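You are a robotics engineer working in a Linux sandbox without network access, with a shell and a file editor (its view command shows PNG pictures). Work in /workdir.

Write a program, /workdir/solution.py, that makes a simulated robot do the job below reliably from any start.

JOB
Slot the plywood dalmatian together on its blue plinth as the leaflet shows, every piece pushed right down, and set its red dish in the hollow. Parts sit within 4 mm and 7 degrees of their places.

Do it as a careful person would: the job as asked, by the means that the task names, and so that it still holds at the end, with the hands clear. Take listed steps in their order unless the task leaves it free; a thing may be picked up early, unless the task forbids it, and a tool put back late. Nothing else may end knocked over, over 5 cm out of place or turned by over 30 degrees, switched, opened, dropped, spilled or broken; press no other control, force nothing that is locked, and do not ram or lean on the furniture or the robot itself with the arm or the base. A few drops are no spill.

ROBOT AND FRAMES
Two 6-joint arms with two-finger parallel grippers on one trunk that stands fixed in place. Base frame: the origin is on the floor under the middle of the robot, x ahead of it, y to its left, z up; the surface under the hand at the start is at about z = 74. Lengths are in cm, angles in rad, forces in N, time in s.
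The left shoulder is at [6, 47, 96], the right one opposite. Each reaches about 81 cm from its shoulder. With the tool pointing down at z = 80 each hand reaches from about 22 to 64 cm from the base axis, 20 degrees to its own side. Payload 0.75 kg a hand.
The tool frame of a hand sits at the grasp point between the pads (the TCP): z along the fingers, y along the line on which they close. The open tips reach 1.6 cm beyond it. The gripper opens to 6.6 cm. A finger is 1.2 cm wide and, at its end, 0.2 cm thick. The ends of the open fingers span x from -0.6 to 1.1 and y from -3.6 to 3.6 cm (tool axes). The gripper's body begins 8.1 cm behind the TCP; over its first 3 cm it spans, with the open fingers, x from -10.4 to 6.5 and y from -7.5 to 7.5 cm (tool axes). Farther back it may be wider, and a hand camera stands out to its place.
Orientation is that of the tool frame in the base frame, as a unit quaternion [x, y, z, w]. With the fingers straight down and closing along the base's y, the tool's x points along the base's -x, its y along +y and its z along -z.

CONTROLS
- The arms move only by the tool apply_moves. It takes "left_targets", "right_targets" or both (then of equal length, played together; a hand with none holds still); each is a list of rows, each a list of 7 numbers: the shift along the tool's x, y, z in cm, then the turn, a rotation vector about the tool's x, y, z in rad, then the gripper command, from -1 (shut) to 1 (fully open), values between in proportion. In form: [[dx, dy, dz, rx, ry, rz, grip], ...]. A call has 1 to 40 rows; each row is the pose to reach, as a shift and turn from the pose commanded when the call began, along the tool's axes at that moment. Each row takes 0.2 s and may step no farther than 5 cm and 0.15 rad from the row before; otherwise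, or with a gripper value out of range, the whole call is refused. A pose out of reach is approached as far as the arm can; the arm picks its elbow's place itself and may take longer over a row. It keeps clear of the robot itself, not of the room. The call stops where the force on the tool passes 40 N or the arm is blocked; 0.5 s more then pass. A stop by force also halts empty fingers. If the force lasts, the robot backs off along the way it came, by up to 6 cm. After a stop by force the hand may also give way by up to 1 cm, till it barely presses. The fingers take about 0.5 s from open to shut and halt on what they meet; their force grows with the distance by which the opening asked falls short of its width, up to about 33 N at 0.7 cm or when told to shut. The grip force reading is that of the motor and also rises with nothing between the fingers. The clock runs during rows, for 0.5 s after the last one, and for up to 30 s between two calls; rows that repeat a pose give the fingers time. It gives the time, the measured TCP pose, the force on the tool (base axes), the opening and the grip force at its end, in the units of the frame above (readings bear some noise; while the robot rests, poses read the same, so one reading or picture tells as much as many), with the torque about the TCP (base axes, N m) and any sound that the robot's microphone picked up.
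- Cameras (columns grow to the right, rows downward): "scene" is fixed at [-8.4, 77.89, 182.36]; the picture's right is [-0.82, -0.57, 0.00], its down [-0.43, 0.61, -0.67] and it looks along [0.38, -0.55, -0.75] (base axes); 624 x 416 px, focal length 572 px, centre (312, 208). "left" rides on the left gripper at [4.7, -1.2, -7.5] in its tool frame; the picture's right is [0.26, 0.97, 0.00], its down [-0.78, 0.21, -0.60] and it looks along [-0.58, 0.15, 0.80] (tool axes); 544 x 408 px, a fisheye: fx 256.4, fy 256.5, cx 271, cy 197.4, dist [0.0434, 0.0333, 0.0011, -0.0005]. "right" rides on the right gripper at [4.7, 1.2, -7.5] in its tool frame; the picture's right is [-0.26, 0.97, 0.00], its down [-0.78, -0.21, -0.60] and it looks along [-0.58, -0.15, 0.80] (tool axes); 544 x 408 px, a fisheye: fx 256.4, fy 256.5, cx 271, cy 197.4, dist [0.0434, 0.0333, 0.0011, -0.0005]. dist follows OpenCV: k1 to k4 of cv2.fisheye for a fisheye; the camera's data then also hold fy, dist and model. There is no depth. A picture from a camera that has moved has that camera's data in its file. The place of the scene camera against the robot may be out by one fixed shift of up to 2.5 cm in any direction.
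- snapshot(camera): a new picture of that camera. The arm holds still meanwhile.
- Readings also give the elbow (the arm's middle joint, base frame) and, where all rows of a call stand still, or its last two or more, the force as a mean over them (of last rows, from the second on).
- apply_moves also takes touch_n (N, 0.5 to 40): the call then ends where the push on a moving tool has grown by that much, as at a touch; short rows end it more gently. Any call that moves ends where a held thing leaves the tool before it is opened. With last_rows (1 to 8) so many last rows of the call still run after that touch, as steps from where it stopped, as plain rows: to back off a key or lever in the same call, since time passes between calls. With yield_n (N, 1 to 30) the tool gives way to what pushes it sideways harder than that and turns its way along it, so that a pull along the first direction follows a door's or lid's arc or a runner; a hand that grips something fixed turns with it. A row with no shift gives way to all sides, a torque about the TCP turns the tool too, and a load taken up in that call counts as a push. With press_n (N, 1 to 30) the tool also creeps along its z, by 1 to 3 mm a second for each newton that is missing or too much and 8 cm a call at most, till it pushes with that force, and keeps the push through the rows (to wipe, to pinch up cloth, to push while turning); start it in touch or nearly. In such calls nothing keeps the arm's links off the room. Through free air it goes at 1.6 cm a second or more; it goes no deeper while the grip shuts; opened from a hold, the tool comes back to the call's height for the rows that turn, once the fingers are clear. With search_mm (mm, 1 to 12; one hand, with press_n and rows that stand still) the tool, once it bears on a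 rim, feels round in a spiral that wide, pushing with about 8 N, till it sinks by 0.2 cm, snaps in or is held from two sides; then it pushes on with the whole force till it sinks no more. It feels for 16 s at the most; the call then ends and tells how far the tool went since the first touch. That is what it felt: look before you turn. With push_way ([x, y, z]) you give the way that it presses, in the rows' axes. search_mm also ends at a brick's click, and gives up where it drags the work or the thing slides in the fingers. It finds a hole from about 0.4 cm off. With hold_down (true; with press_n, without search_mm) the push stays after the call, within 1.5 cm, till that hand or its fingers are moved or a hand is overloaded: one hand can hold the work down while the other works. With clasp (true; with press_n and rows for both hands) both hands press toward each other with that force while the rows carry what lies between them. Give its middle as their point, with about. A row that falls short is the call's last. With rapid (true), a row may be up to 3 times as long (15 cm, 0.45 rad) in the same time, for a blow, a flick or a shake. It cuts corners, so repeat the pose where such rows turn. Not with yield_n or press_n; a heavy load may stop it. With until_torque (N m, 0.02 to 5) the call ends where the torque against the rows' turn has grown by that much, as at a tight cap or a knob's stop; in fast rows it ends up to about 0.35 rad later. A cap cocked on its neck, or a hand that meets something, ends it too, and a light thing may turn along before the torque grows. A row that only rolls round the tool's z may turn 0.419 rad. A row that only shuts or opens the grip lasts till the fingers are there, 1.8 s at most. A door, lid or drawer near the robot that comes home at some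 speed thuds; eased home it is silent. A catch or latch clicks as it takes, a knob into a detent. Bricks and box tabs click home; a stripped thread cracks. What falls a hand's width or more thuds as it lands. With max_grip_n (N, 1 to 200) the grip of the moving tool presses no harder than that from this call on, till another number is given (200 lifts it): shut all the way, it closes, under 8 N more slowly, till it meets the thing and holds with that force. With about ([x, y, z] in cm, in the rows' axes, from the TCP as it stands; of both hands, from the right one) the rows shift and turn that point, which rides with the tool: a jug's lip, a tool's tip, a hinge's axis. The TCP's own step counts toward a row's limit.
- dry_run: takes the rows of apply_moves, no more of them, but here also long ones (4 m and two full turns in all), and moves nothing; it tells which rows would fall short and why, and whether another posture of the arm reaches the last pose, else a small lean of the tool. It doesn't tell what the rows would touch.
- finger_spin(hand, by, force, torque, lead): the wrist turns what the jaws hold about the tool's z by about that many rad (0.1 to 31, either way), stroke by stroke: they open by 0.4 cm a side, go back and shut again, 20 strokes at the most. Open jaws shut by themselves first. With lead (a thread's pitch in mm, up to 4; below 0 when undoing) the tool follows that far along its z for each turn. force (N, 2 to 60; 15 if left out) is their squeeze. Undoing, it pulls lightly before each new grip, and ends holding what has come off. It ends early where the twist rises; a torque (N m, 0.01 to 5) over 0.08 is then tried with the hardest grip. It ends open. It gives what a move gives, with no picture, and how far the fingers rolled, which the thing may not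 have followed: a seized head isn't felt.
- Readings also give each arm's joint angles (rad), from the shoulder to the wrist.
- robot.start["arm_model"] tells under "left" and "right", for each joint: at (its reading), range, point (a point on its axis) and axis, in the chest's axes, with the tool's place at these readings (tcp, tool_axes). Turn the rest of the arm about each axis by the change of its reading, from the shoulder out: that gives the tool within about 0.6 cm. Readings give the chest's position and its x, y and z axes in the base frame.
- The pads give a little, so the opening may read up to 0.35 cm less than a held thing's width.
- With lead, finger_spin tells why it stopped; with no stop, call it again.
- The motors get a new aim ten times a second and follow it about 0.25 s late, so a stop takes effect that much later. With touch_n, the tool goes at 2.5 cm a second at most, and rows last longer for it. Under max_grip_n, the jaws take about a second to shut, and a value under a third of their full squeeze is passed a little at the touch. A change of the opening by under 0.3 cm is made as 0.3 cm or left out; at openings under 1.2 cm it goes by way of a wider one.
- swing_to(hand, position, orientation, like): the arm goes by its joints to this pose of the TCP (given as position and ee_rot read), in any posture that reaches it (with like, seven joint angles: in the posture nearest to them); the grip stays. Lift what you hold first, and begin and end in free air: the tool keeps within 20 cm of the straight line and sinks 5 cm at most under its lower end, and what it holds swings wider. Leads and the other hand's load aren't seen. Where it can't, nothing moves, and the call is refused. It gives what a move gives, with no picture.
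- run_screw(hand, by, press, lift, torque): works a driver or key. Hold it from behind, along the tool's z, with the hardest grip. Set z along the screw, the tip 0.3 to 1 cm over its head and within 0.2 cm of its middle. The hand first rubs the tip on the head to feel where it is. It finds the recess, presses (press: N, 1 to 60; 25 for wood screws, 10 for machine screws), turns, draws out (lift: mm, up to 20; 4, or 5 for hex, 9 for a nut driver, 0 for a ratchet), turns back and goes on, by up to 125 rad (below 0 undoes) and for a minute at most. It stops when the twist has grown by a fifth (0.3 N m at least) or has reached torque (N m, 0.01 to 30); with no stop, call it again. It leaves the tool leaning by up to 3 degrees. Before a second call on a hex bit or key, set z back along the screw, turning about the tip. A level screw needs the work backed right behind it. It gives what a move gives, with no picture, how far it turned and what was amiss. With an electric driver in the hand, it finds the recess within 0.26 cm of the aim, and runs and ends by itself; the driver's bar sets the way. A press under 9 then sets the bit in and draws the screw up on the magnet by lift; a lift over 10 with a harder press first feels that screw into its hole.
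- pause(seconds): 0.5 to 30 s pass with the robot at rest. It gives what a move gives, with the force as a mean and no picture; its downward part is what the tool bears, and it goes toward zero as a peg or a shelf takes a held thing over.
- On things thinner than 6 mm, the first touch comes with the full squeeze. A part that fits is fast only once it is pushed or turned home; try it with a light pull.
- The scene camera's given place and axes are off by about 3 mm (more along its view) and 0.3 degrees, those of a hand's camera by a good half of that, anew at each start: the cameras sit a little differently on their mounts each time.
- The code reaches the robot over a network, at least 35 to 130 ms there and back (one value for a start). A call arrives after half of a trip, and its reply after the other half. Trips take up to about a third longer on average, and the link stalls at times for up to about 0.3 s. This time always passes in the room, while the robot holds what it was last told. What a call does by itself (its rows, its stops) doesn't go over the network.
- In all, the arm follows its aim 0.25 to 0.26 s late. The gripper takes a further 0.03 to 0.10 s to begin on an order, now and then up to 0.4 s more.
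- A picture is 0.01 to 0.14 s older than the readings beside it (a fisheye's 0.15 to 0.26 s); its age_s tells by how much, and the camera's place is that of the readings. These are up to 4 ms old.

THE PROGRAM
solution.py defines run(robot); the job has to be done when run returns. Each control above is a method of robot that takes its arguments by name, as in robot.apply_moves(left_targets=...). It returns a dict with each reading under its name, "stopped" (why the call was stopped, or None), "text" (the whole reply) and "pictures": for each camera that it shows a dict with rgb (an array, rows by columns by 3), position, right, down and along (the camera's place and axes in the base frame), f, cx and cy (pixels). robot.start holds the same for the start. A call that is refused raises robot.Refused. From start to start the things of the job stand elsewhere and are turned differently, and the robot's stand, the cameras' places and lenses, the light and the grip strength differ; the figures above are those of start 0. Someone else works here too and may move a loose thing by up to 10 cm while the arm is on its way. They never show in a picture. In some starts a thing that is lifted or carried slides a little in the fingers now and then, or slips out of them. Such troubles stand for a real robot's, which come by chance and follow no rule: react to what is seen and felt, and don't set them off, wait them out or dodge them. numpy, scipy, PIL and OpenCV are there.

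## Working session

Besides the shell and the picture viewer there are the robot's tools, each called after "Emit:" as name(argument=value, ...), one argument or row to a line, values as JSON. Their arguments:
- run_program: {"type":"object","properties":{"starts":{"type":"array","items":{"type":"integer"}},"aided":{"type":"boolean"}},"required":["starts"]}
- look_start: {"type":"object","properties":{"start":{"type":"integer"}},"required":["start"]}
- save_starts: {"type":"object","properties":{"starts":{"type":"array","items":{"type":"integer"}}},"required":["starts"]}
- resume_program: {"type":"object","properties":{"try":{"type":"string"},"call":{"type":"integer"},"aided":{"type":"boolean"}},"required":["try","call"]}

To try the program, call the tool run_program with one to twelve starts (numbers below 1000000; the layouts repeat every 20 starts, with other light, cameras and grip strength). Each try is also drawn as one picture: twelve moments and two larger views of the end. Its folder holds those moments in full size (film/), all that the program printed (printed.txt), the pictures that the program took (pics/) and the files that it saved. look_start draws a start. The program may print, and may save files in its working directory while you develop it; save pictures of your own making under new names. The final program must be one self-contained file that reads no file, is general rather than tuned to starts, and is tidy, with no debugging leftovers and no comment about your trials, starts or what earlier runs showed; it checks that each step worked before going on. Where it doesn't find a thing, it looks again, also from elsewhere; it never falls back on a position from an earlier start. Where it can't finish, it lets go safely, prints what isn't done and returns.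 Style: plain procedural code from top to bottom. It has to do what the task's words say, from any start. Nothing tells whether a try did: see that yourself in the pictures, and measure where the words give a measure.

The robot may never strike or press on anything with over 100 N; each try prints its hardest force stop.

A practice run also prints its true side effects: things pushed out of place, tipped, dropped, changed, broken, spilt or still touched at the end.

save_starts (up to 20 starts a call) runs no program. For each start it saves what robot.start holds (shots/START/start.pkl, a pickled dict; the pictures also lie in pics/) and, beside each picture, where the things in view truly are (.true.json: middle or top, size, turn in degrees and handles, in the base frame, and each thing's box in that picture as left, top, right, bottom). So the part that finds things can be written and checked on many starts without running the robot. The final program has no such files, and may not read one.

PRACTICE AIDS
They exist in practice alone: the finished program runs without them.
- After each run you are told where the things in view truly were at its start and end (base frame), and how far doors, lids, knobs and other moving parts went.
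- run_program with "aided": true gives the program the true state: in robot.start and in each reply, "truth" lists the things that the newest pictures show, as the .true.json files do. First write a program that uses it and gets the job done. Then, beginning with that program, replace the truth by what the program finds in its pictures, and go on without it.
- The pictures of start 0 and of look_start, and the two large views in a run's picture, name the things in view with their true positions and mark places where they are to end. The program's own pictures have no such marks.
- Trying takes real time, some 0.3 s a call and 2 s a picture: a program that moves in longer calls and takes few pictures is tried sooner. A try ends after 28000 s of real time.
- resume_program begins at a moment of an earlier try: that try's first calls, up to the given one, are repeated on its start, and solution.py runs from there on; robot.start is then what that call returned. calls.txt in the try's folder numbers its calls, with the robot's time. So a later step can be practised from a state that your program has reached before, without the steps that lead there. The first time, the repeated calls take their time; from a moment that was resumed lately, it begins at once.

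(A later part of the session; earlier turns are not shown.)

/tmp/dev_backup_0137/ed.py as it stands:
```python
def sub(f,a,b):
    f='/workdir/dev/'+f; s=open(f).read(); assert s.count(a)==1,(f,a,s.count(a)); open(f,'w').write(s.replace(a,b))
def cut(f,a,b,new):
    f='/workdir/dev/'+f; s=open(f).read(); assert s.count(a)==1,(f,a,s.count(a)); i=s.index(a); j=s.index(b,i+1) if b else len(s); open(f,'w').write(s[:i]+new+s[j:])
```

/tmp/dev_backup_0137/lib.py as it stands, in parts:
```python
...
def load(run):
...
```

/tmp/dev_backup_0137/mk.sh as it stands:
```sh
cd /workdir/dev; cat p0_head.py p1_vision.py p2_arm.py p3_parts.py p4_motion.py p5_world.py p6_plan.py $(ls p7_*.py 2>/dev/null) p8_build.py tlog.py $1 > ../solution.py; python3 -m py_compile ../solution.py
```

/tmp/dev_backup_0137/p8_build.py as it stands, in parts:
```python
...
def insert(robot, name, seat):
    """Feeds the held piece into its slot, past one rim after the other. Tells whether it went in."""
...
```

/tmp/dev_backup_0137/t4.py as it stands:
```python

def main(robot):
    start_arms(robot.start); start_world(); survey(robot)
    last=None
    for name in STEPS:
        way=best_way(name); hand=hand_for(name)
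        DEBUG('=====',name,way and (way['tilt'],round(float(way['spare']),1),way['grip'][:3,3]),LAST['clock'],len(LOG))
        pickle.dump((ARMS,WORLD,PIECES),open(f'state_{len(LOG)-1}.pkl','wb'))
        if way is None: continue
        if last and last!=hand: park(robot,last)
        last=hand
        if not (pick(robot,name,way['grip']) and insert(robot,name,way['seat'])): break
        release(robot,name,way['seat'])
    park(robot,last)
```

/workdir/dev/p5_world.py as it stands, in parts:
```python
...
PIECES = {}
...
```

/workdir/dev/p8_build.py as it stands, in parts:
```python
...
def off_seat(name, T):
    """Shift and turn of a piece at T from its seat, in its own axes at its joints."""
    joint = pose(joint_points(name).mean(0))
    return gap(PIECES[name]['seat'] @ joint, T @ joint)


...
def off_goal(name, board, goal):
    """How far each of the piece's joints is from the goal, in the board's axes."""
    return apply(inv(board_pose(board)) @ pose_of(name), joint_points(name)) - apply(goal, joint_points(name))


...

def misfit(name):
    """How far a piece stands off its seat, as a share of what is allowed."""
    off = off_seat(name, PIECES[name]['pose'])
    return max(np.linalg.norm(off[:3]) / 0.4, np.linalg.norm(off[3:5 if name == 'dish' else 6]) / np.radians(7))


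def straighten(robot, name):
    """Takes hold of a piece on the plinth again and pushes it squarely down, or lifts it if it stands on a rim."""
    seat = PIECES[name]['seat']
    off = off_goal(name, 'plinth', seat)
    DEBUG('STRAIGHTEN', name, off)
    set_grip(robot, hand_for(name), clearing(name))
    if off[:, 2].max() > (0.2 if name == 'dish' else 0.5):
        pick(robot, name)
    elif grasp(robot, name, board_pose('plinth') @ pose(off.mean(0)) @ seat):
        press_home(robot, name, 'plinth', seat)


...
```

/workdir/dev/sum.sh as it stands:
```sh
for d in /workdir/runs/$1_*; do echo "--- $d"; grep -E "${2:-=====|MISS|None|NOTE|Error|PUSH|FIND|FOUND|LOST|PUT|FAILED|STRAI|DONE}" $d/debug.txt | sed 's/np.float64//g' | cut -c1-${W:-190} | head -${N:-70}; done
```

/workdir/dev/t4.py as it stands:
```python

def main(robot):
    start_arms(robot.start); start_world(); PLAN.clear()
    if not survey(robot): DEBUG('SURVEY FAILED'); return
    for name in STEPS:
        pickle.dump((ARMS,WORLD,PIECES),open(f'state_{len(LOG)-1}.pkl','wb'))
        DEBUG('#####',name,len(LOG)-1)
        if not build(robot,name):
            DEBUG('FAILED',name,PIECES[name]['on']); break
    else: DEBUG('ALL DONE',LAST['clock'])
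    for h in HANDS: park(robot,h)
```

View /workdir/runs/019_start5/film.png

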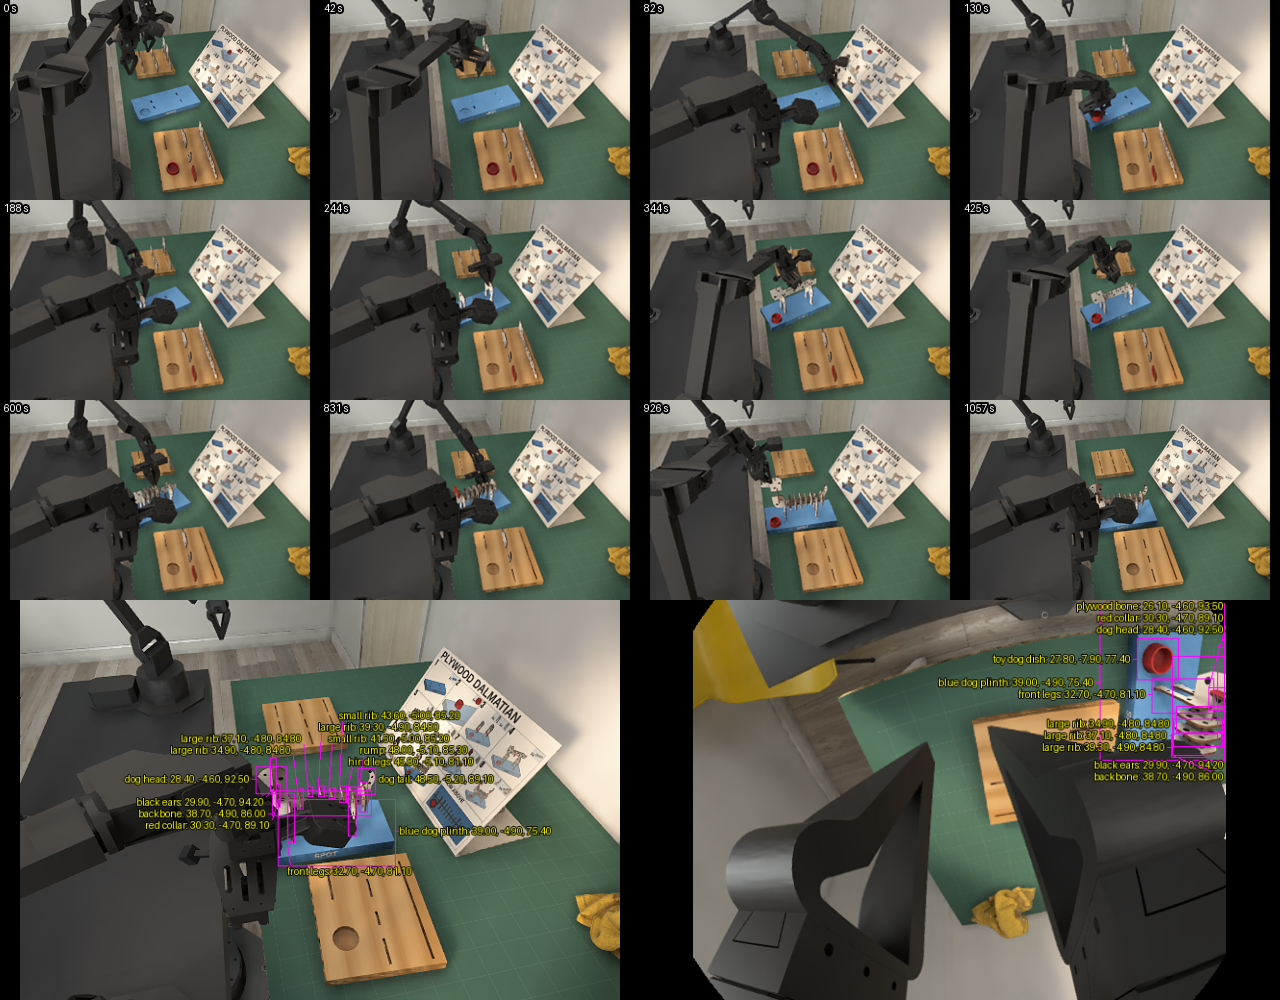

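```bash
cd /workdir && sed -n '/===== dish/,/##### front/p' runs/019_start11/debug.txt | cut -c1-200; python3 - <<'E'
import pickle,numpy as np
L=pickle.load(open('/workdir/runs/019_start11/log.pkl','rb'))
for i in range(108,165):
    if L[i][0].startswith('snap'):
        T={t['name']:t for t in L[i][1].get('truth',[])}
        if 'toy dog dish' in T and 'blue dog plinth' in T:
            p=T['blue dog plinth']; d=T['toy dog dish']; a=np.radians(p['yaw']); R=np.array([[np.cos(a),np.sin(a)],[-np.sin(a),np.cos(a)]])
            print(i,d['centre'],d['tilt'],np.round(R@(np.array(d['centre'][:2])-p['centre'][:2])-(-11.17,-3.29),2))
E
```

```text
===== dish (30, 8.2, array([-0.08,  0.43,  2.  ])) 203.90 102
rack #106 [269/345 s12 d[0.02 0.05 0.04 0.42 0.52 0.2 ]] 0.92 False
at grip [ 0.06  0.05 -0.06  0.03 -0.13 -0.05]
opening 4.22
  held #111 [100/105 s0 d[0.04 0.02 0.07 0.57 0.4  0.49]] 1 0.94 [ 0.09  0.01 -0.03  1.96 -0.01  0.21]
  held #114 [98/103 s0 d[0.04 0.02 0.07 0.57 0.4  0.49]] 1 0.94 [ 0.   -0.   -0.01  0.15 -0.03  0.03]
  dog #114 [71/75 s2 d[0.02 0.04 0.04 0.43 0.34 0.18]] [] [[-0.16  0.07  1.77 -0.16  0.07  1.81 -0.16  0.07  1.84 -0.16  0.07  1.81]] []
  held #116 [89/103 s0 d[0.03 0.02 0.07 0.56 0.4  0.49]] 1 0.86 [ 0.01  0.01 -0.01  0.3  -0.27  0.18]
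  dog #116 [69/83 s2 d[0.02 0.03 0.04 0.43 0.36 0.22]] [] [[ 0.12 -0.13  0.88  0.11 -0.13  0.88  0.1  -0.14  0.87  0.12 -0.15  0.87]] []
settled 0.95 [[-0.01 -0.14  1.28 -0.01 -0.14  1.27 -0.01 -0.14  1.26 -0.01 -0.14  1.27]] 121
  held #122 [82/93 s0 d[0.04 0.02 0.07 0.6  0.43 0.49]] 1 0.88 [ 0.01 -0.05  0.05  1.34  0.82 -0.34]
down 0.47 [[ 0.13 -0.17  0.6   0.13 -0.17  0.67  0.13 -0.17  0.65  0.13 -0.17  0.58]] [-2.8, -4.8, 3.5]
  held #124 [76/89 s0 d[0.04 0.02 0.07 0.57 0.43 0.49]] 1 0.85 [ 0.01 -0.01 -0.01  1.23 -0.11  0.19]
down 0.00 [[-0.07 -0.4   0.56 -0.08 -0.4   0.58 -0.09 -0.42  0.54 -0.07 -0.42  0.53]] [4.0, 6.4, 2.5]
  held #126 [79/91 s0 d[0.04 0.02 0.07 0.6  0.47 0.49]] 1 0.85 [-0.   -0.01  0.   -0.03 -0.06  0.03]
down -0.32 [[-0.18 -0.32  0.55 -0.19 -0.32  0.51 -0.19 -0.33  0.51 -0.18 -0.33  0.56]] [6.1, 9.0, 0.7]
MISS 0.56
  held #128 [82/94 s0 d[0.03 0.02 0.07 0.57 0.41 0.49]] 1 0.87 [ 0.   -0.02  0.01 -1.12 -0.17 -0.01]
  dog #128 [73/84 s1 d[0.02 0.03 0.04 0.48 0.32 0.21]] [] [[-0.26  0.42  0.64 -0.26  0.42  0.6  -0.25  0.42  0.63 -0.26  0.42  0.67]] []
settled 0.91 [[0.01 0.07 0.76 0.   0.07 0.77 0.   0.06 0.77 0.01 0.06 0.75]] 133
  held #134 [77/92 s0 d[0.04 0.02 0.07 0.57 0.43 0.49]] 1 0.82 [ 0.   -0.   -0.    0.12 -0.17  0.11]
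down 0.45 [[-0.01  0.06  0.46 -0.02  0.06  0.47 -0.02  0.06  0.45 -0.02  0.06  0.45]] [0.8, 1.3, 2.0]
  held #136 [78/92 s0 d[0.04 0.02 0.07 0.56 0.43 0.49]] 1 0.83 [-0.    0.    0.    0.01  0.12 -0.07]
down 0.00 [[-0.06 -0.03  0.46 -0.05 -0.03  0.46 -0.05 -0.03  0.47 -0.06 -0.03  0.47]] [-2.2, -3.3, 5.8]
  held #138 [88/110 s0 d[0.03 0.02 0.07 0.69 0.62 0.49]] 1 0.79 [-0.01  0.01  0.12 -5.4  -0.28 -0.33]
down -0.43 [[-0.02 -0.03  0.2  -0.01 -0.04  0.01  0.   -0.01  0.2  -0.01 -0.    0.39]] [-6.8, -9.2, 7.8]
MISS 0.39
  held #140 [104/110 s0 d[0.03 0.02 0.07 0.58 0.44 0.49]] 1 0.94 [-0.01 -0.01  0.02 -1.65 -0.26 -0.02]
  dog #140 [66/77 s1 d[0.02 0.03 0.04 0.41 0.35 0.2 ]] [] [[-0.2  -0.09  0.96 -0.2  -0.09  0.86 -0.19 -0.09  0.92 -0.2  -0.08  1.01]] []
settled 0.74 [[0.03 0.02 0.78 0.03 0.02 0.78 0.03 0.02 0.78 0.03 0.02 0.77]] 144
  held #145 [103/109 s0 d[0.04 0.02 0.07 0.59 0.44 0.49]] 1 0.93 [-0.   -0.01  0.01 -0.22  0.16 -0.09]
down 0.00 [[-0.08 -0.05  0.45 -0.08 -0.04  0.44 -0.08 -0.05  0.46 -0.08 -0.05  0.47]] [-8.4, -10.1, 4.8]
  held #147 [104/110 s0 d[0.03 0.02 0.07 0.57 0.43 0.49]] 1 0.94 [ 0.01 -0.    0.   -0.08 -0.19  0.08]
down -0.43 [[-0.31 -0.41  0.54 -0.32 -0.4   0.48 -0.32 -0.41  0.52 -0.31 -0.42  0.58]] [-5.6, -7.2, 3.2]
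MISS 0.58
  held #149 [103/110 s0 d[0.03 0.02 0.07 0.6  0.45 0.49]] 1 0.93 [-0.   -0.01  0.02 -1.28 -0.41  0.09]
  dog #149 [68/83 s1 d[0.02 0.03 0.03 0.37 0.35 0.2 ]] [] [[-0.04 -0.05  0.83 -0.04 -0.05  0.76 -0.04 -0.05  0.79 -0.04 -0.05  0.86]] []
settled 0.93 [[-0.   -0.01  0.99 -0.01 -0.    0.97 -0.01 -0.01  0.98 -0.   -0.02  0.99]] 152
  held #153 [103/110 s0 d[0.03 0.02 0.06 0.61 0.45 0.49]] 1 0.93 [ 0.   -0.01 -0.   -0.05 -0.25  0.11]
down 0.46 [[-0.14 -0.01  0.64 -0.16 -0.01  0.61 -0.17 -0.03  0.63 -0.15 -0.03  0.66]] [-0.2, 0.6, 2.1]
  held #155 [107/110 s0 d[0.04 0.02 0.07 0.59 0.45 0.49]] 1 0.96 [ 0.01 -0.    0.    0.02  0.06 -0.02]
down 0.00 [[-0.1  -0.06  0.24 -0.1  -0.06  0.22 -0.1  -0.05  0.24 -0.1  -0.05  0.25]] [-0.1, -1.6, 1.4]
  held #157 [107/112 s0 d[0.04 0.02 0.07 0.55 0.44 0.49]] 1 0.95 [ 0.01 -0.02 -0.01  1.15 -0.08  0.12]
down -0.65 [[-0.24 -0.21 -0.12 -0.24 -0.21 -0.11 -0.23 -0.21 -0.13 -0.24 -0.2  -0.14]] [0.4, -0.5, 7.2]
press [[-0.14 -0.1  -0.11 -0.14 -0.1  -0.12 -0.14 -0.1  -0.11 -0.14 -0.1  -0.11]] [5.9, 7.6, 1.5]
relaxed [[-0.13 -0.08 -0.09 -0.12 -0.08 -0.09 -0.12 -0.07 -0.08 -0.13 -0.07 -0.08]] [6.4, 7.6, -1.6]
placed #164 [227/253 s1 d[0.03 0.06 0.05 0.6  0.69 0.2 ]] 0.93 [ 0.   -0.02 -0.06  0.91  0.2   0.  ]
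##### front legs 164
111 [38.3, -21.0, 78.9] 3 [10.1  28.01]
114 [48.0, 7.1, 79.3] 1 [-0.09  0.09]
116 [47.8, 7.3, 78.4] 1 [ 0.11 -0.12]
122 [47.9, 7.4, 78.0] 1 [ 0.01 -0.22]
124 [48.0, 7.6, 78.0] 1 [-0.1  -0.41]
126 [48.1, 7.5, 78.0] 2 [-0.19 -0.31]
128 [48.2, 6.8, 78.1] 2 [-0.28  0.39]
134 [48.0, 7.2, 77.9] 1 [-0.09 -0.01]
136 [48.0, 7.2, 77.9] 1 [-0.09 -0.01]
138 [47.9, 7.2, 77.7] 7 [ 0.01 -0.02]
140 [48.1, 7.3, 78.4] 3 [-0.19 -0.11]
145 [48.0, 7.2, 77.9] 1 [-0.09 -0.01]
147 [48.3, 7.6, 78.0] 2 [-0.4  -0.41]
149 [48.0, 7.2, 78.3] 3 [-0.09 -0.01]
153 [48.0, 7.1, 78.1] 2 [-0.09  0.09]
155 [47.9, 7.1, 77.7] 1 [0.01 0.08]
157 [48.0, 7.2, 77.4] 0 [-0.09 -0.01]
164 [48.0, 7.2, 77.4] 0 [-0.09 -0.01]
```

```bash
cd /workdir/dev && cat > /tmp/e.py <<'E'
import sys; sys.path.insert(0,'/workdir/dev')
from ed import *
cut('p8_build.py','def misfit(','def straighten(','''def misfit(name):
    """How far a piece stands above or beside its seat, as a share of what is allowed."""
    off = off_goal(name, 'plinth', PIECES[name]['seat'])
    off[:, 2] = np.maximum(off[:, 2], 0)
    turned = off_seat(name, PIECES[name]['pose'])[3:5 if name == 'dish' else 6]
    return max(np.linalg.norm(off, axis=1).max() / 0.4, np.linalg.norm(turned) / np.radians(7))


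''')
E
python3 /tmp/e.py; sh mk.sh t4.py
```

```text
(no output)
```

Emit:
run_program(
  starts=[0,1,2,3,4,6,12,17,19],
  aided=true,
)

```text
start 0: the program ran to its end; ended at 692 s after 329 calls; force stops 0; side effects: none; picture: runs/020_start0/film.png
truly, at the start (base frame, cm): blue dog plinth middle [44.3, 3.8, 75.4], turned -140.0 degrees; hind legs middle [51.8, 43.7, 80.7], turned -90.0 degrees; front legs middle [51.8, 35.5, 80.7], turned -90.0 degrees; rump middle [51.8, 28.3, 77.9], turned -90.0 degrees; large rib middle [44.3, 43.6, 78.2], turned -90.0 degrees; small rib middle [44.3, 35.7, 77.4], turned -90.0 degrees; large rib middle [44.3, 28.4, 78.2], turned -90.0 degrees; black ears middle [36.8, 43.7, 77.3], turned -90.0 degrees; large rib middle [36.8, 35.4, 78.2], turned -90.0 degrees; small rib middle [36.8, 28.3, 77.4], turned -90.0 degrees; backbone middle [52.9, -26.5, 78.4], turned -92.0 degrees; dog head middle [45.6, -20.0, 78.5], turned -92.0 degrees; dog tail middle [45.3, -28.4, 78.5], turned -92.0 degrees; red collar middle [45.0, -34.6, 77.7], turned -92.0 degrees; plywood bone middle [38.1, -19.6, 76.7], turned -92.0 degrees; toy dog dish middle [38.6, -30.9, 76.4], turned -92.0 degrees
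truly, at the end (base frame, cm): blue dog plinth middle [38.7, 2.0, 75.4], turned 20.0 degrees; hind legs middle [51.8, 43.7, 80.7], turned -90.0 degrees; front legs middle [51.8, 35.5, 80.7], turned -90.0 degrees; rump middle [51.8, 28.3, 77.9], turned -90.0 degrees; large rib middle [44.3, 43.6, 78.2], turned -90.0 degrees; small rib middle [44.3, 35.7, 77.4], turned -90.0 degrees; large rib middle [44.3, 28.4, 78.2], turned -90.0 degrees; black ears middle [36.8, 43.7, 77.3], turned -90.0 degrees; large rib middle [36.8, 35.4, 78.2], turned -90.0 degrees; backbone middle [52.9, -26.5, 78.4], turned -92.0 degrees; dog head middle [45.6, -20.0, 78.5], turned -92.0 degrees; dog tail middle [45.3, -28.4, 78.5], turned -92.0 degrees; red collar middle [45.0, -34.6, 77.7], turned -92.0 degrees; plywood bone middle [38.2, -19.7, 76.7], turned -92.0 degrees; toy dog dish middle [36.4, -21.5, 78.6], turned -36.0 degrees; rib holder middle [43.5, 36.5, 75.2], turned -90.0 degrees

start 1: the program ran to its end; ended at 1026 s after 548 calls; force stops 0; side effects: none; picture: runs/020_start1/film.png
truly, at the start (base frame, cm): blue dog plinth middle [38.1, 12.3, 75.4], turned -87.0 degrees; hind legs middle [46.8, 48.7, 80.7], turned -90.0 degrees; front legs middle [46.8, 40.5, 80.7], turned -90.0 degrees; rump middle [46.8, 33.3, 77.9], turned -90.0 degrees; large rib middle [39.3, 48.6, 78.2], turned -90.0 degrees; small rib middle [39.3, 40.7, 77.4], turned -90.0 degrees; large rib middle [39.3, 33.4, 78.2], turned -90.0 degrees; black ears middle [31.8, 48.7, 77.3], turned -90.0 degrees; large rib middle [31.8, 40.4, 78.2], turned -90.0 degrees; small rib middle [31.8, 33.3, 77.4], turned -90.0 degrees; backbone middle [50.4, -19.4, 78.4], turned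 -90.0 degrees; dog head middle [42.9, -13.2, 78.5], turned -90.0 degrees; dog tail middle [42.9, -21.6, 78.5], turned -90.0 degrees; red collar middle [42.9, -27.8, 77.7], turned -90.0 degrees; plywood bone middle [35.4, -13.2, 76.7], turned -90.0 degrees; toy dog dish middle [36.3, -24.4, 76.4], turned -90.0 degrees
truly, at the end (base frame, cm): blue dog plinth middle [33.3, 0.1, 75.4], turned 10.0 degrees; hind legs middle [40.0, 1.2, 81.1], turned 100.0 degrees; front legs middle [26.9, -1.0, 81.1], turned -80.0 degrees; rump middle [42.1, 1.6, 85.3], turned 99.0 degrees; large rib middle [29.1, -0.6, 84.8], turned 99.0 degrees; small rib middle [35.6, 0.5, 85.2], turned 99.0 degrees; large rib middle [31.3, -0.2, 84.8], turned 99.0 degrees; black ears middle [24.3, -1.5, 94.2], turned 100.0 degrees; large rib middle [33.4, 0.1, 84.8], turned -81.0 degrees; small rib middle [37.8, 0.9, 85.2], turned 100.0 degrees; backbone middle [32.9, 0.0, 86.0], turned 10.0 degrees; dog head middle [22.8, -1.7, 92.5], turned 7.0 degrees; dog tail middle [42.6, 1.7, 89.1], turned 9.0 degrees; red collar middle [24.6, -1.4, 89.1], turned -81.0 degrees; plywood bone middle [20.5, -2.0, 93.5], turned -83.0 degrees; toy dog dish middle [22.8, -5.1, 77.4], turned -117.0 degrees

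start 2: the program ran to its end; ended at 1279 s after 660 calls; force stops 1, the hardest at 49 N; side effects: none; picture: runs/020_start2/film.png
truly, at the start (base frame, cm): blue dog plinth middle [49.5, 0.3, 75.4], turned -98.0 degrees; hind legs middle [56.8, 38.7, 80.7], turned -90.0 degrees; front legs middle [56.8, 30.5, 80.7], turned -90.0 degrees; rump middle [56.8, 23.3, 77.9], turned -90.0 degrees; large rib middle [49.3, 38.6, 78.2], turned -90.0 degrees; small rib middle [49.3, 30.7, 77.4], turned -90.0 degrees; large rib middle [49.3, 23.4, 78.2], turned -90.0 degrees; black ears middle [41.8, 38.7, 77.3], turned -90.0 degrees; large rib middle [41.8, 30.4, 78.2], turned -90.0 degrees; small rib middle [41.8, 23.3, 77.4], turned -90.0 degrees; backbone middle [57.7, -30.4, 78.4], turned -89.0 degrees; dog head middle [50.1, -24.3, 78.5], turned -89.0 degrees; dog tail middle [50.3, -32.7, 78.5], turned -89.0 degrees; red collar middle [50.4, -39.0, 77.7], turned -89.0 degrees; plywood bone middle [42.6, -24.5, 76.7], turned -89.0 degrees; toy dog dish middle [43.7, -35.7, 76.4], turned -89.0 degrees
truly, at the end (base frame, cm): blue dog plinth middle [45.8, -11.1, 75.4], turned -2.0 degrees; hind legs middle [52.6, -11.3, 81.1], turned -92.0 degrees; front legs middle [39.4, -10.9, 81.1], turned -92.0 degrees; rump middle [54.8, -11.4, 85.3], turned -91.0 degrees; large rib middle [41.6, -11.0, 84.8], turned 88.0 degrees; small rib middle [48.2, -11.2, 85.2], turned -92.0 degrees; large rib middle [43.8, -11.0, 84.8], turned -91.0 degrees; black ears middle [36.7, -10.9, 94.2], turned -92.0 degrees; large rib middle [46.0, -11.1, 84.8], turned 88.0 degrees; small rib middle [50.4, -11.2, 85.2], turned 88.0 degrees; backbone middle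 [45.4, -11.1, 86.0], turned -2.0 degrees; dog head middle [35.1, -10.9, 92.5], turned -1.0 degrees; dog tail middle [55.2, -11.4, 89.1], turned -1.0 degrees; red collar middle [37.0, -10.9, 89.1], turned 89.0 degrees; plywood bone middle [32.9, -10.9, 93.5], turned -91.0 degrees; toy dog dish middle [34.5, -14.1, 77.4], turned -59.0 degrees

start 3: the program ran to its end; ended at 1121 s after 594 calls; force stops 0; side effects: none; picture: runs/020_start3/film.png
truly, at the start (base frame, cm): blue dog plinth middle [41.6, 0.6, 75.4], turned 2.0 degrees; hind legs middle [46.8, 38.7, 80.7], turned -90.0 degrees; front legs middle [46.8, 30.5, 80.7], turned -90.0 degrees; rump middle [46.8, 23.3, 77.9], turned -90.0 degrees; large rib middle [39.3, 38.7, 78.2], turned -90.0 degrees; small rib middle [39.3, 30.7, 77.4], turned -90.0 degrees; large rib middle [39.3, 23.5, 78.2], turned -90.0 degrees; black ears middle [31.8, 38.7, 77.3], turned -90.0 degrees; large rib middle [31.8, 30.5, 78.2], turned -90.0 degrees; small rib middle [31.8, 23.3, 77.4], turned -90.0 degrees; backbone middle [47.2, -29.6, 78.4], turned -94.0 degrees; dog head middle [40.2, -22.9, 78.5], turned -94.0 degrees; dog tail middle [39.6, -31.2, 78.5], turned -94.0 degrees; red collar middle [39.1, -37.5, 77.7], turned -94.0 degrees; plywood bone middle [32.8, -22.3, 76.7], turned -94.0 degrees; toy dog dish middle [32.8, -33.5, 76.4], turned -94.0 degrees
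truly, at the end (base frame, cm): blue dog plinth middle [33.2, -4.7, 75.4], turned 30.0 degrees; hind legs middle [39.2, -1.3, 81.1], turned 120.0 degrees; front legs middle [27.7, -7.9, 81.1], turned 120.0 degrees; rump middle [41.0, -0.2, 85.3], turned -60.0 degrees; large rib middle [29.6, -6.8, 84.8], turned 120.0 degrees; small rib middle [35.3, -3.5, 85.2], turned 120.0 degrees; large rib middle [31.5, -5.7, 84.8], turned 120.0 degrees; black ears middle [25.4, -9.3, 94.2], turned 121.0 degrees; large rib middle [33.4, -4.6, 84.8], turned -60.0 degrees; small rib middle [37.2, -2.4, 85.2], turned 120.0 degrees; backbone middle [32.9, -4.9, 86.0], turned 30.0 degrees; dog head middle [24.0, -10.0, 92.5], turned 30.0 degrees; dog tail middle [41.4, 0.0, 89.1], turned 30.0 degrees; red collar middle [25.7, -9.1, 89.1], turned -60.0 degrees; plywood bone middle [22.1, -11.2, 93.5], turned -59.0 degrees; toy dog dish middle [25.3, -13.2, 77.4], turned -83.0 degrees

start 4: the program ran to its end; ended at 1396 s after 777 calls; force stops 1, the hardest at 40 N; side effects: none; picture: runs/020_start4/film.png
truly, at the start (base frame, cm): blue dog plinth middle [47.6, 11.5, 75.4], turned -98.0 degrees; hind legs middle [51.8, 48.7, 80.7], turned -90.0 degrees; front legs middle [51.8, 40.5, 80.7], turned -90.0 degrees; rump middle [51.8, 33.3, 77.9], turned -90.0 degrees; large rib middle [44.3, 48.7, 78.2], turned -90.0 degrees; small rib middle [44.3, 40.7, 77.4], turned -90.0 degrees; large rib middle [44.3, 33.5, 78.2], turned -90.0 degrees; black ears middle [36.8, 48.7, 77.3], turned -90.0 degrees; large rib middle [36.8, 40.5, 78.2], turned -90.0 degrees; small rib middle [36.8, 33.3, 77.4], turned -90.0 degrees; backbone middle [55.1, -20.2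, 78.4], turned -83.0 degrees; dog head middle [46.9, -14.9, 78.5], turned -83.0 degrees; dog tail middle [47.9, -23.3, 78.5], turned -83.0 degrees; red collar middle [48.6, -29.5, 77.7], turned -83.0 degrees; plywood bone middle [39.5, -15.8, 76.7], turned -83.0 degrees; toy dog dish middle [41.7, -26.8, 76.4], turned -83.0 degrees
truly, at the end (base frame, cm): blue dog plinth middle [38.0, -3.3, 75.4], turned 10.0 degrees; hind legs middle [44.7, -2.2, 81.1], turned 100.0 degrees; front legs middle [31.7, -4.4, 81.1], turned -80.0 degrees; rump middle [46.8, -1.9, 85.3], turned 99.0 degrees; large rib middle [33.8, -4.0, 84.8], turned 99.0 degrees; small rib middle [40.3, -3.0, 85.2], turned 99.0 degrees; large rib middle [36.0, -3.6, 84.8], turned 99.0 degrees; black ears middle [36.6, 48.8, 77.3], turned -91.0 degrees; large rib middle [38.1, -3.3, 84.8], turned 99.0 degrees; small rib middle [42.5, -2.6, 85.2], turned 100.0 degrees; backbone middle [37.6, -3.4, 86.0], turned 9.0 degrees; dog head middle [26.8, -5.2, 92.5], turned 9.0 degrees; dog tail middle [47.3, -1.8, 89.1], turned 9.0 degrees; red collar middle [29.2, -4.7, 89.2], turned -81.0 degrees; plywood bone middle [24.4, -5.6, 93.1], turned -74.0 degrees; toy dog dish middle [27.4, -8.5, 77.4], turned 57.0 degrees

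start 6: the program ran to its end; ended at 1066 s after 578 calls; force stops 0; side effects: none; picture: runs/020_start6/film.png
truly, at the start (base frame, cm): blue dog plinth middle [42.3, 2.1, 75.4], turned -161.0 degrees; hind legs middle [51.8, 43.7, 80.7], turned -90.0 degrees; front legs middle [51.8, 35.5, 80.7], turned -90.0 degrees; rump middle [51.8, 28.3, 77.9], turned -90.0 degrees; large rib middle [44.3, 43.7, 78.2], turned -90.0 degrees; small rib middle [44.3, 35.7, 77.4], turned -90.0 degrees; large rib middle [44.3, 28.5, 78.2], turned -90.0 degrees; black ears middle [36.8, 43.7, 77.3], turned -90.0 degrees; large rib middle [36.8, 35.5, 78.2], turned -90.0 degrees; small rib middle [36.8, 28.3, 77.4], turned -90.0 degrees; backbone middle [54.1, -25.8, 78.4], turned -90.0 degrees; dog head middle [46.6, -19.6, 78.5], turned -90.0 degrees; dog tail middle [46.5, -28.0, 78.5], turned -90.0 degrees; red collar middle [46.5, -34.2, 77.7], turned -90.0 degrees; plywood bone middle [39.1, -19.6, 76.7], turned -90.0 degrees; toy dog dish middle [39.9, -30.8, 76.4], turned -90.0 degrees
truly, at the end (base frame, cm): blue dog plinth middle [30.5, 1.5, 75.4], turned 98.0 degrees; hind legs middle [29.6, 8.2, 81.1], turned 8.0 degrees; front legs middle [31.5, -4.8, 81.1], turned -172.0 degrees; rump middle [29.2, 10.4, 85.3], turned 8.0 degrees; large rib middle [31.1, -2.6, 84.8], turned -171.0 degrees; small rib middle [30.2, 3.9, 85.2], turned -171.0 degrees; large rib middle [30.8, -0.5, 84.8], turned -166.0 degrees; black ears middle [36.7, 43.8, 77.3], turned -91.0 degrees; large rib middle [30.5, 1.7, 84.8], turned -169.0 degrees; small rib middle [29.9, 6.1, 85.2], turned -171.0 degrees; backbone middle [30.6, 1.1, 86.0], turned 98.0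 degrees; dog head middle [32.4, -9.9, 92.5], turned 98.0 degrees; dog tail middle [29.2, 10.9, 89.1], turned 98.0 degrees; red collar middle [31.9, -7.2, 89.2], turned -172.0 degrees; plywood bone middle [32.8, -12.4, 92.8], turned -178.0 degrees; toy dog dish middle [35.4, -9.2, 77.4], turned -16.0 degrees

start 12: the program ran to its end; ended at 1216 s after 605 calls; force stops 2, the hardest at 47 N; side effects: none; picture: runs/020_start12/film.png
truly, at the start (base frame, cm): blue dog plinth middle [52.7, 3.1, 75.4], turned -148.0 degrees; hind legs middle [61.8, 43.7, 80.7], turned -90.0 degrees; front legs middle [61.8, 35.5, 80.7], turned -90.0 degrees; rump middle [61.8, 28.3, 77.9], turned -90.0 degrees; large rib middle [54.3, 43.6, 78.2], turned -90.0 degrees; small rib middle [54.3, 35.7, 77.4], turned -90.0 degrees; large rib middle [54.3, 28.4, 78.2], turned -90.0 degrees; black ears middle [46.8, 43.7, 77.3], turned -90.0 degrees; large rib middle [46.8, 35.4, 78.2], turned -90.0 degrees; small rib middle [46.8, 28.3, 77.4], turned -90.0 degrees; backbone middle [64.6, -25.0, 78.4], turned -92.0 degrees; dog head middle [57.3, -18.6, 78.5], turned -92.0 degrees; dog tail middle [57.0, -26.9, 78.5], turned -92.0 degrees; red collar middle [56.7, -33.2, 77.7], turned -92.0 degrees; plywood bone middle [49.8, -18.3, 76.7], turned -92.0 degrees; toy dog dish middle [50.3, -29.5, 76.4], turned -92.0 degrees
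truly, at the end (base frame, cm): blue dog plinth middle [39.5, 2.1, 75.4], turned -95.0 degrees; hind legs middle [61.7, 37.1, 79.1], turned 90.0 degrees; front legs middle [40.0, 8.5, 81.1], turned -5.0 degrees; rump middle [61.8, 28.3, 77.9], turned -89.0 degrees; large rib middle [54.2, 43.7, 78.2], turned -90.0 degrees; small rib middle [54.2, 35.7, 77.4], turned -90.0 degrees; large rib middle [54.3, 28.5, 78.2], turned -90.0 degrees; black ears middle [46.7, 43.7, 77.3], turned -90.0 degrees; large rib middle [46.7, 35.4, 78.2], turned -90.0 degrees; small rib middle [46.8, 28.3, 77.4], turned -90.0 degrees; backbone middle [64.6, -25.1, 78.4], turned -92.0 degrees; dog head middle [57.3, -18.6, 78.5], turned -92.0 degrees; plywood bone middle [49.8, -18.3, 76.7], turned -92.0 degrees; toy dog dish middle [37.2, 13.5, 77.4], turned -39.0 degrees; rib holder middle [53.4, 36.5, 75.2], turned -90.0 degrees

start 17: the program ran to its end; ended at 1201 s after 625 calls; force stops 0; side effects: none; picture: runs/020_start17/film.png
truly, at the start (base frame, cm): blue dog plinth middle [49.5, 8.6, 75.4], turned -127.0 degrees; hind legs middle [56.8, 48.7, 80.7], turned -90.0 degrees; front legs middle [56.8, 40.5, 80.7], turned -90.0 degrees; rump middle [56.8, 33.3, 77.9], turned -90.0 degrees; large rib middle [49.3, 48.6, 78.2], turned -90.0 degrees; small rib middle [49.3, 40.7, 77.4], turned -90.0 degrees; large rib middle [49.3, 33.4, 78.2], turned -90.0 degrees; black ears middle [41.8, 48.7, 77.3], turned -90.0 degrees; large rib middle [41.8, 40.4, 78.2], turned -90.0 degrees; small rib middle [41.8, 33.3, 77.4], turned -90.0 degrees; backbone middle [56.9, -23.6, 78.4], turned -99.0 degrees; dog head middle [50.5, -16.3, 78.5], turned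 -99.0 degrees; dog tail middle [49.2, -24.6, 78.5], turned -99.0 degrees; red collar middle [48.2, -30.8, 77.7], turned -99.0 degrees; plywood bone middle [43.0, -15.2, 76.7], turned -99.0 degrees; toy dog dish middle [42.2, -26.4, 76.4], turned -99.0 degrees
truly, at the end (base frame, cm): blue dog plinth middle [35.2, 0.0, 75.4], turned 76.0 degrees; hind legs middle [36.9, 6.6, 81.1], turned 166.0 degrees; front legs middle [33.7, -6.2, 81.1], turned 166.0 degrees; rump middle [37.4, 8.8, 85.3], turned -14.0 degrees; large rib middle [34.2, -4.1, 84.8], turned 166.0 degrees; small rib middle [35.8, 2.4, 85.2], turned 167.0 degrees; large rib middle [34.7, -1.9, 84.8], turned 166.0 degrees; black ears middle [33.1, -8.8, 94.2], turned 167.0 degrees; large rib middle [35.3, 0.2, 84.8], turned 166.0 degrees; small rib middle [36.3, 4.5, 85.2], turned 167.0 degrees; backbone middle [35.1, -0.4, 86.0], turned 76.0 degrees; dog head middle [32.7, -10.3, 92.5], turned 77.0 degrees; dog tail middle [37.5, 9.2, 89.1], turned 76.0 degrees; red collar middle [33.1, -8.5, 89.1], turned 166.0 degrees; plywood bone middle [32.2, -12.6, 93.5], turned 166.0 degrees; toy dog dish middle [35.7, -11.6, 77.4], turned -21.0 degrees

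start 19: the program ran to its end; ended at 1434 s after 696 calls; force stops 0; side effects: none; picture: runs/020_start19/film.png
truly, at the start (base frame, cm): blue dog plinth middle [43.6, 10.0, 75.4], turned -62.0 degrees; hind legs middle [56.8, 48.7, 80.7], turned -90.0 degrees; front legs middle [56.8, 40.5, 80.7], turned -90.0 degrees; rump middle [56.8, 33.3, 77.9], turned -90.0 degrees; large rib middle [49.3, 48.6, 78.2], turned -90.0 degrees; small rib middle [49.3, 40.7, 77.4], turned -90.0 degrees; large rib middle [49.3, 33.4, 78.2], turned -90.0 degrees; black ears middle [41.8, 48.7, 77.3], turned -90.0 degrees; large rib middle [41.8, 40.4, 78.2], turned -90.0 degrees; small rib middle [41.8, 33.3, 77.4], turned -90.0 degrees; backbone middle [57.7, -20.3, 78.4], turned -89.0 degrees; dog head middle [50.1, -14.2, 78.5], turned -89.0 degrees; dog tail middle [50.2, -22.6, 78.5], turned -89.0 degrees; red collar middle [50.4, -28.9, 77.7], turned -89.0 degrees; plywood bone middle [42.6, -14.4, 76.7], turned -89.0 degrees; toy dog dish middle [43.7, -25.6, 76.4], turned -89.0 degrees
truly, at the end (base frame, cm): blue dog plinth middle [41.2, 6.9, 75.3], turned -3.0 degrees; hind legs middle [48.0, 6.6, 81.1], turned 88.0 degrees; front legs middle [34.8, 7.1, 81.0], turned -93.0 degrees; rump middle [50.1, 6.5, 85.3], turned -92.0 degrees; large rib middle [37.0, 7.0, 84.7], turned 87.0 degrees; small rib middle [43.5, 6.8, 85.1], turned 88.0 degrees; large rib middle [39.1, 7.0, 84.7], turned 87.0 degrees; black ears middle [31.7, 7.6, 94.0], turned 88.0 degrees; large rib middle [41.3, 6.8, 84.7], turned 87.0 degrees; small rib middle [45.7, 6.7, 85.1], turned 88.0 degrees; backbone middle [40.7, 6.9, 85.9], turned -2.0 degrees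; dog head middle [30.3, 7.7, 92.2], turned -3.0 degrees; dog tail middle [50.6, 6.5, 89.1], turned -3.0 degrees; red collar middle [32.3, 7.4, 89.0], turned -93.0 degrees; plywood bone middle [28.0, 7.8, 93.2], turned -92.0 degrees; toy dog dish middle [29.9, 4.0, 77.2], turned -14.0 degrees
```

```bash
cd /workdir; W=150 N=45 sh dev/sum.sh 020 "None|NOTE|Error|FIND|LOST|PUT|FAILED|STRAI|DONE|NO GRASP" | grep -v "held"; for d in runs/020_*; do echo $d $(grep -c PUSH $d/debug.txt) $(awk '/=====/{n=$2" "$3} /MISS/{printf "%s:%s, ",n,$2}' $d/debug.txt | sed 's/ ([0-9]*,//g'); done
```

```text
--- /workdir/runs/020_start0
FIND plinth [ 47.35   3.17 312.73]
FIND plinth [ 40.81  -5.31 368.41]
LOST dish 269 [ 37.7  -32.26  84.59]
LOST dish 283 [ 35.71 -18.42  84.51]
FAILED dish None
--- /workdir/runs/020_start1
ALL DONE 1021.50
--- /workdir/runs/020_start12
FIND plinth [ 47.86   3.4  231.07]
NOTE 95 stopped in row 5 (right hand): the force on the tool passed its limit at 47 N (the readings are from after the stop); the commanded pose is no
NOTE 97 stopped in row 3 (right hand): the force on the tool passed its limit at 42 N (the readings are from after the stop); the commanded pose is no
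  dog None #295
FIND plinth [ 39.95   2.17 264.89]
  dog None #299
FIND plinth [ 39.84   2.21 264.83]
  dog None #303
FIND plinth [ 39.89   2.23 264.98]
PUT BACK hind legs
  dog None #329
FIND plinth [ 39.82   2.15 264.9 ]
  dog None #333
FIND plinth [ 39.81   2.21 264.94]
  dog None #337
FIND plinth [ 39.84   2.21 265.02]
PUT BACK hind legs
  dog None #369
FIND plinth [ 39.83   2.17 264.95]
  dog None #373
FIND plinth [ 39.86   2.2  264.96]
  dog None #377
FIND plinth [ 39.82   2.14 265.02]
PUT BACK hind legs
FIND left rack [ 53.75  36.71 270.69]
NO GRASP 0.00
NO GRASP 0.00
NO GRASP 0.00
NO GRASP 0.00
NO GRASP 0.00
NO GRASP 0.00
NO GRASP 0.00
NO GRASP 0.00
NO GRASP 0.00
NO GRASP 0.00
FAILED hind legs left rack
--- /workdir/runs/020_start17
FIND plinth [ 44.57  20.09 170.27]
STRAIGHTEN bone [[-0.27  0.07 -0.02]]
ALL DONE 1193.90
--- /workdir/runs/020_start19
STRAIGHTEN bone [[-0.02  0.08  0.29]]
STRAIGHTEN bone [[-0.29  0.09 -0.36]]
STRAIGHTEN bone [[-0.33  0.17 -0.32]]
ALL DONE 1426.60
--- /workdir/runs/020_start2
FIND plinth [ 44.44  -0.86 322.65]
NOTE 105 stopped in row 6 (left hand): the force on the tool passed its limit at 49 N (the readings are from after the stop); the commanded pose is no
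ALL DONE 1271.70
--- /workdir/runs/020_start3
ALL DONE 1114.40
--- /workdir/runs/020_start4
FIND plinth [ 46.67  10.07 297.33]
NOTE 72 stopped in row 4 (left hand): the force on the tool passed its limit at 40 N (the readings are from after the stop); the commanded pose is now
FIND plinth [ 37.73  -3.01 369.61]
NO GRASP 0.00
NO GRASP 0.00
NO GRASP 0.00
NO GRASP 0.00
NO GRASP 0.00
NO GRASP 0.00
NO GRASP 0.00
NO GRASP 0.00
FAILED bone right rack
--- /workdir/runs/020_start6
STRAIGHTEN bone [[-0.37  0.18  0.03]]
NO GRASP 0.00
NO GRASP 0.00
NO GRASP 0.00
NO GRASP 0.00
NO GRASP 0.00
NO GRASP 0.00
FAILED bone None
runs/020_start0 11
runs/020_start1 4 dish:0.54, dish:0.55, dish:0.58, dish:0.44, collar:1.17,
runs/020_start12 17 hind legs:1.03, hind legs:1.14, hind legs:1.03, hind legs:1.07, hind legs:1.04, hind legs:1.04, hind legs:1.03, hind legs:1.03, hind legs:1.00, hind legs:0.97, hind legs:0.92, hind legs:0.94, hind legs:0.99, hind legs:0.90, hind legs:0.88, hind legs:0.82, hind legs:0.60,
runs/020_start17 14
runs/020_start19 15 dish:0.51, large rib:2.03, rump:1.16, ears:1.38,
runs/020_start2 11 front legs:0.72, front legs:0.67, front legs:0.65, front legs:0.62, front legs:0.63, front legs:0.62, large rib:3.15,
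runs/020_start3 3 dish:0.51, backbone:2.08, backbone:2.07, backbone:1.98, backbone:2.02, rump:1.50, rump:1.45, rump:1.45, rump:1.51, rump:1.81, rump:1.41, rump:1.68,
runs/020_start4 6 dish:0.58, dish:0.60, dish:0.62, dish:0.64, dish:0.71, dish:0.73, dish:0.69, dish:0.73, dish:0.71, dish:0.51, dish:0.71, dish:0.63, dish:0.40,
runs/020_start6 4 collar:1.27,
```

```bash
cd /workdir && grep -v shove runs/020_start0/debug.txt | cut -c1-170 | sed 's/np.float64//g' | head -90
```

```text
survey [[ 44.43   3.27 219.34]
 [ 44.19  35.97 269.41]
 [ 44.5  -26.61 266.96]] 24.00 63.50
##### dish 18
PUSH 33 right ((-4.5, 6.5, 90), 0, (6.0)) [8] [ 44.46   3.27 219.42] [ 0.49 -5.97  9.44] [ 0.2  -5.42  9.65] [1.03]
PUSH 62 right ((13.3, -6.5, -90), 0, (12.0)) [19] [ 40.86   7.34 229.23] [-5.4  10.19 55.82] [-5.33 11.73 52.63] [0.84]
FIND plinth [ 47.35   3.17 312.73]
FOUND #87 [ 47.5    1.54 309.47]
PUSH 87 left ((-13.3, 6.5, 90), -20, (6.0)) [25] [ 53.23   3.92 281.84] [-0.47 -5.91 30.89] [ 1.15 -6.1  27.63] [0.78]
PUSH 113 left ((-13.3, 6.5, 90), -20, (9.0)) [3] [ 47.52   1.36 309.4 ] [ 0.48 -8.74 46.34] [ 2.35 -8.77 39.83] [0.04]
PUSH 136 right ((-9, -6.5, -90), 20, (9.0)) [0] [ 42.22  -6.1  349.24] [ -0.49   8.86 -33.62] [  2.41   7.83 -31.26] [1.38]
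PUSH 149 right ((-9, -6.5, -90), 20, (3.0)) [0] [ 46.04   1.17 317.88] [ -0.74   2.9  -11.21] [  0.31   3.06 -11.1 ] [0.99]
FIND plinth [ 40.81  -5.31 368.41]
FOUND #187 [ 43.77  -3.32 342.97]
PUSH 187 left ((-13.3, 6.5, 90), -20, (12.0)) [18] [ 48.53   3.12 306.63] [  2.16 -11.22  61.78] [ 2.32 -7.66 36.34] [1.51]
PUSH 206 right ((0, -6.5, -90), 20, (9.0)) [3] [ 43.84  -3.3  342.99] [-2.55  8.62 -7.  ] [-0.58  8.45 -7.52] [1.41]
PUSH 229 left ((-9, 6.5, 90), -20, (9.0)) [3] [ 45.67   4.95 335.47] [-0.49 -8.86 33.62] [ 1.4  -8.43 32.47] [3.07]
PUSH 242 right ((0, -6.5, -90), 0, (4.5)) [3] [ 43.43  -3.33 367.93] [-0.   4.5 -0. ] [0.03 4.64 0.17] [4.91]
PUSH 259 left ((15, 4.8, 0), -20, (4.5)) [23] [ 42.92   1.23 368.09] [-4.38  0.96 15.17] [-4.05  0.88 10.91] [1.99]
===== dish (20, 24.7, array([-0.02, -0.14,  2.05])) 535.00 260
rack #262 [488/603 s32 d[0.03 0.05 0.05 0.58 0.57 0.2 ]] 0.87 False
at grip [ 0.12  0.14 -0.01 -0.12  0.58 -0.37]
opening 4.22
  held #267 [90/109 s0 d[0.05 0.02 0.11 0.64 1.   0.49]] 3 0.80 [ 0.1  -0.04  0.1   2.77 -0.13  0.09]
NOTE 268 stopped in row 4 (right hand): the held thing left the tool; the commanded pose is now the measured one ['stopped in row 4 (right hand): the held thing left the 
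LOST dish 269 [ 37.7  -32.26  84.59]
placed #270 [263/428 s5 d[0.09 0.21 0.21 3.56 2.66 0.6 ]] 0.13 [-0.07 -0.28 -0.84 -6.18  1.69  0.  ]
placed #272 [289/454 s3 d[0.11 0.19 0.28 2.94 3.4  0.6 ]] 0.17 [-0.01 -0.37 -0.56 -0.86  1.79  0.  ]
placed #274 [330/483 s4 d[0.11 0.17 0.32 3.97 5.99 0.6 ]] 0.20 [-0.22 -0.28 -0.28  2.39 -2.58  0.  ]
rack #276 [472/587 s18 d[0.03 0.05 0.05 0.62 0.65 0.2 ]] 0.84 False
===== dish (20, 24.8, array([-0.02, -0.14,  2.05])) 576.60 277
rack #277 [476/591 s15 d[0.02 0.05 0.05 0.61 0.61 0.2 ]] 0.85 False
at grip [ 0.12 -0.1   0.03  0.6   0.26  0.26]
opening 4.16
  held #281 [78/104 s0 d[0.04 0.02 0.07 0.76 0.69 0.49]] 1 0.74 [ 0.09  0.01  0.06  1.37 -0.01  0.08]
NOTE 282 stopped in row 15 (right hand): the held thing left the tool; the commanded pose is now the measured one ['stopped in row 15 (right hand): the held thing left th
LOST dish 283 [ 35.71 -18.42  84.51]
placed #284 [270/426 s1 d[0.12 0.17 0.22 2.36 2.59 0.6 ]] 0.16 [ 0.   -0.42 -0.8  -0.52  4.11  0.  ]
placed #286 [280/456 s1 d[0.11 0.19 0.27 3.97 3.47 0.6 ]] 0.14 [-0.01 -0.26 -0.65 -3.1   2.83 -0.  ]
placed #288 [320/478 s2 d[0.1  0.2  0.32 3.88 5.08 0.6 ]] 0.19 [-0.16 -0.23 -0.43 -1.42 -1.71 -0.  ]
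rack #290 [365/591 s11 d[0.07 0.12 0.14 1.91 2.6  0.6 ]] 0.25 False
rack #292 [532/719 s4 d[0.07 0.1  0.18 3.04 4.09 0.6 ]] 0.52 False
===== dish (20, 20.6, array([0.02, 0.14, 2.05])) 608.10 293
rack #295 [203/375 s15 d[0.07 0.09 0.17 2.77 2.55 0.2 ]] 0.03 False
rack #297 [263/466 s7 d[0.12 0.21 0.22 6.23 5.54 0.6 ]] 0.08 False
rack #299 [267/458 s3 d[0.1  0.21 0.32 5.29 5.35 0.6 ]] 0.20 False
placed #301 [282/439 s1 d[0.11 0.12 0.18 1.85 2.67 0.6 ]] 0.20 [-0.07  0.52 -0.72 -1.48 -8.73  0.  ]
placed #303 [297/458 s1 d[0.12 0.16 0.28 3.25 3.58 0.6 ]] 0.18 [ 0.    0.42 -0.53 -2.06 -2.93  0.  ]
placed #305 [335/477 s2 d[0.1  0.17 0.3  3.62 4.98 0.6 ]] 0.28 [ 0.24  0.24 -0.33 -0.19  2.7   0.  ]
rack #307 [204/373 s3 d[0.08 0.2  0.16 3.18 3.91 0.6 ]] 0.15 False
rack #309 [298/428 s3 d[0.06 0.1  0.14 2.06 2.   0.6 ]] 0.51 False
===== dish (20, 24.9, array([-0.02, -0.14,  2.05])) 646.10 310
rack #312 [338/610 s4 d[0.08 0.19 0.2  2.94 3.44 0.6 ]] 0.17 False
rack #314 [560/748 s4 d[0.12 0.14 0.24 2.99 3.08 0.6 ]] 0.42 False
rack #316 [656/825 s3 d[0.11 0.15 0.28 4.92 5.03 0.6 ]] 0.24 False
placed #318 [284/438 s3 d[0.05 0.19 0.23 2.42 2.74 0.6 ]] 0.21 [-0.33 -0.43 -0.74 -1.19 -9.58  0.  ]
placed #320 [289/457 s2 d[0.11 0.15 0.24 2.94 3.41 0.6 ]] 0.15 [ 0.03 -0.41 -0.56  1.94  4.25 -0.  ]
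placed #322 [315/477 s1 d[0.12 0.18 0.34 4.36 4.96 0.6 ]] 0.20 [-0.08 -0.25 -0.31  1.69 -0.43 -0.  ]
rack #324 [384/618 s10 d[0.09 0.16 0.15 1.68 2.37 0.6 ]] 0.34 False
rack #326 [486/718 s1 d[0.1  0.14 0.22 2.81 4.17 0.6 ]] 0.27 False
rack #328 [660/819 s1 d[0.06 0.08 0.14 2.47 2.4  0.2 ]] 0.28 False
FAILED dish None
```

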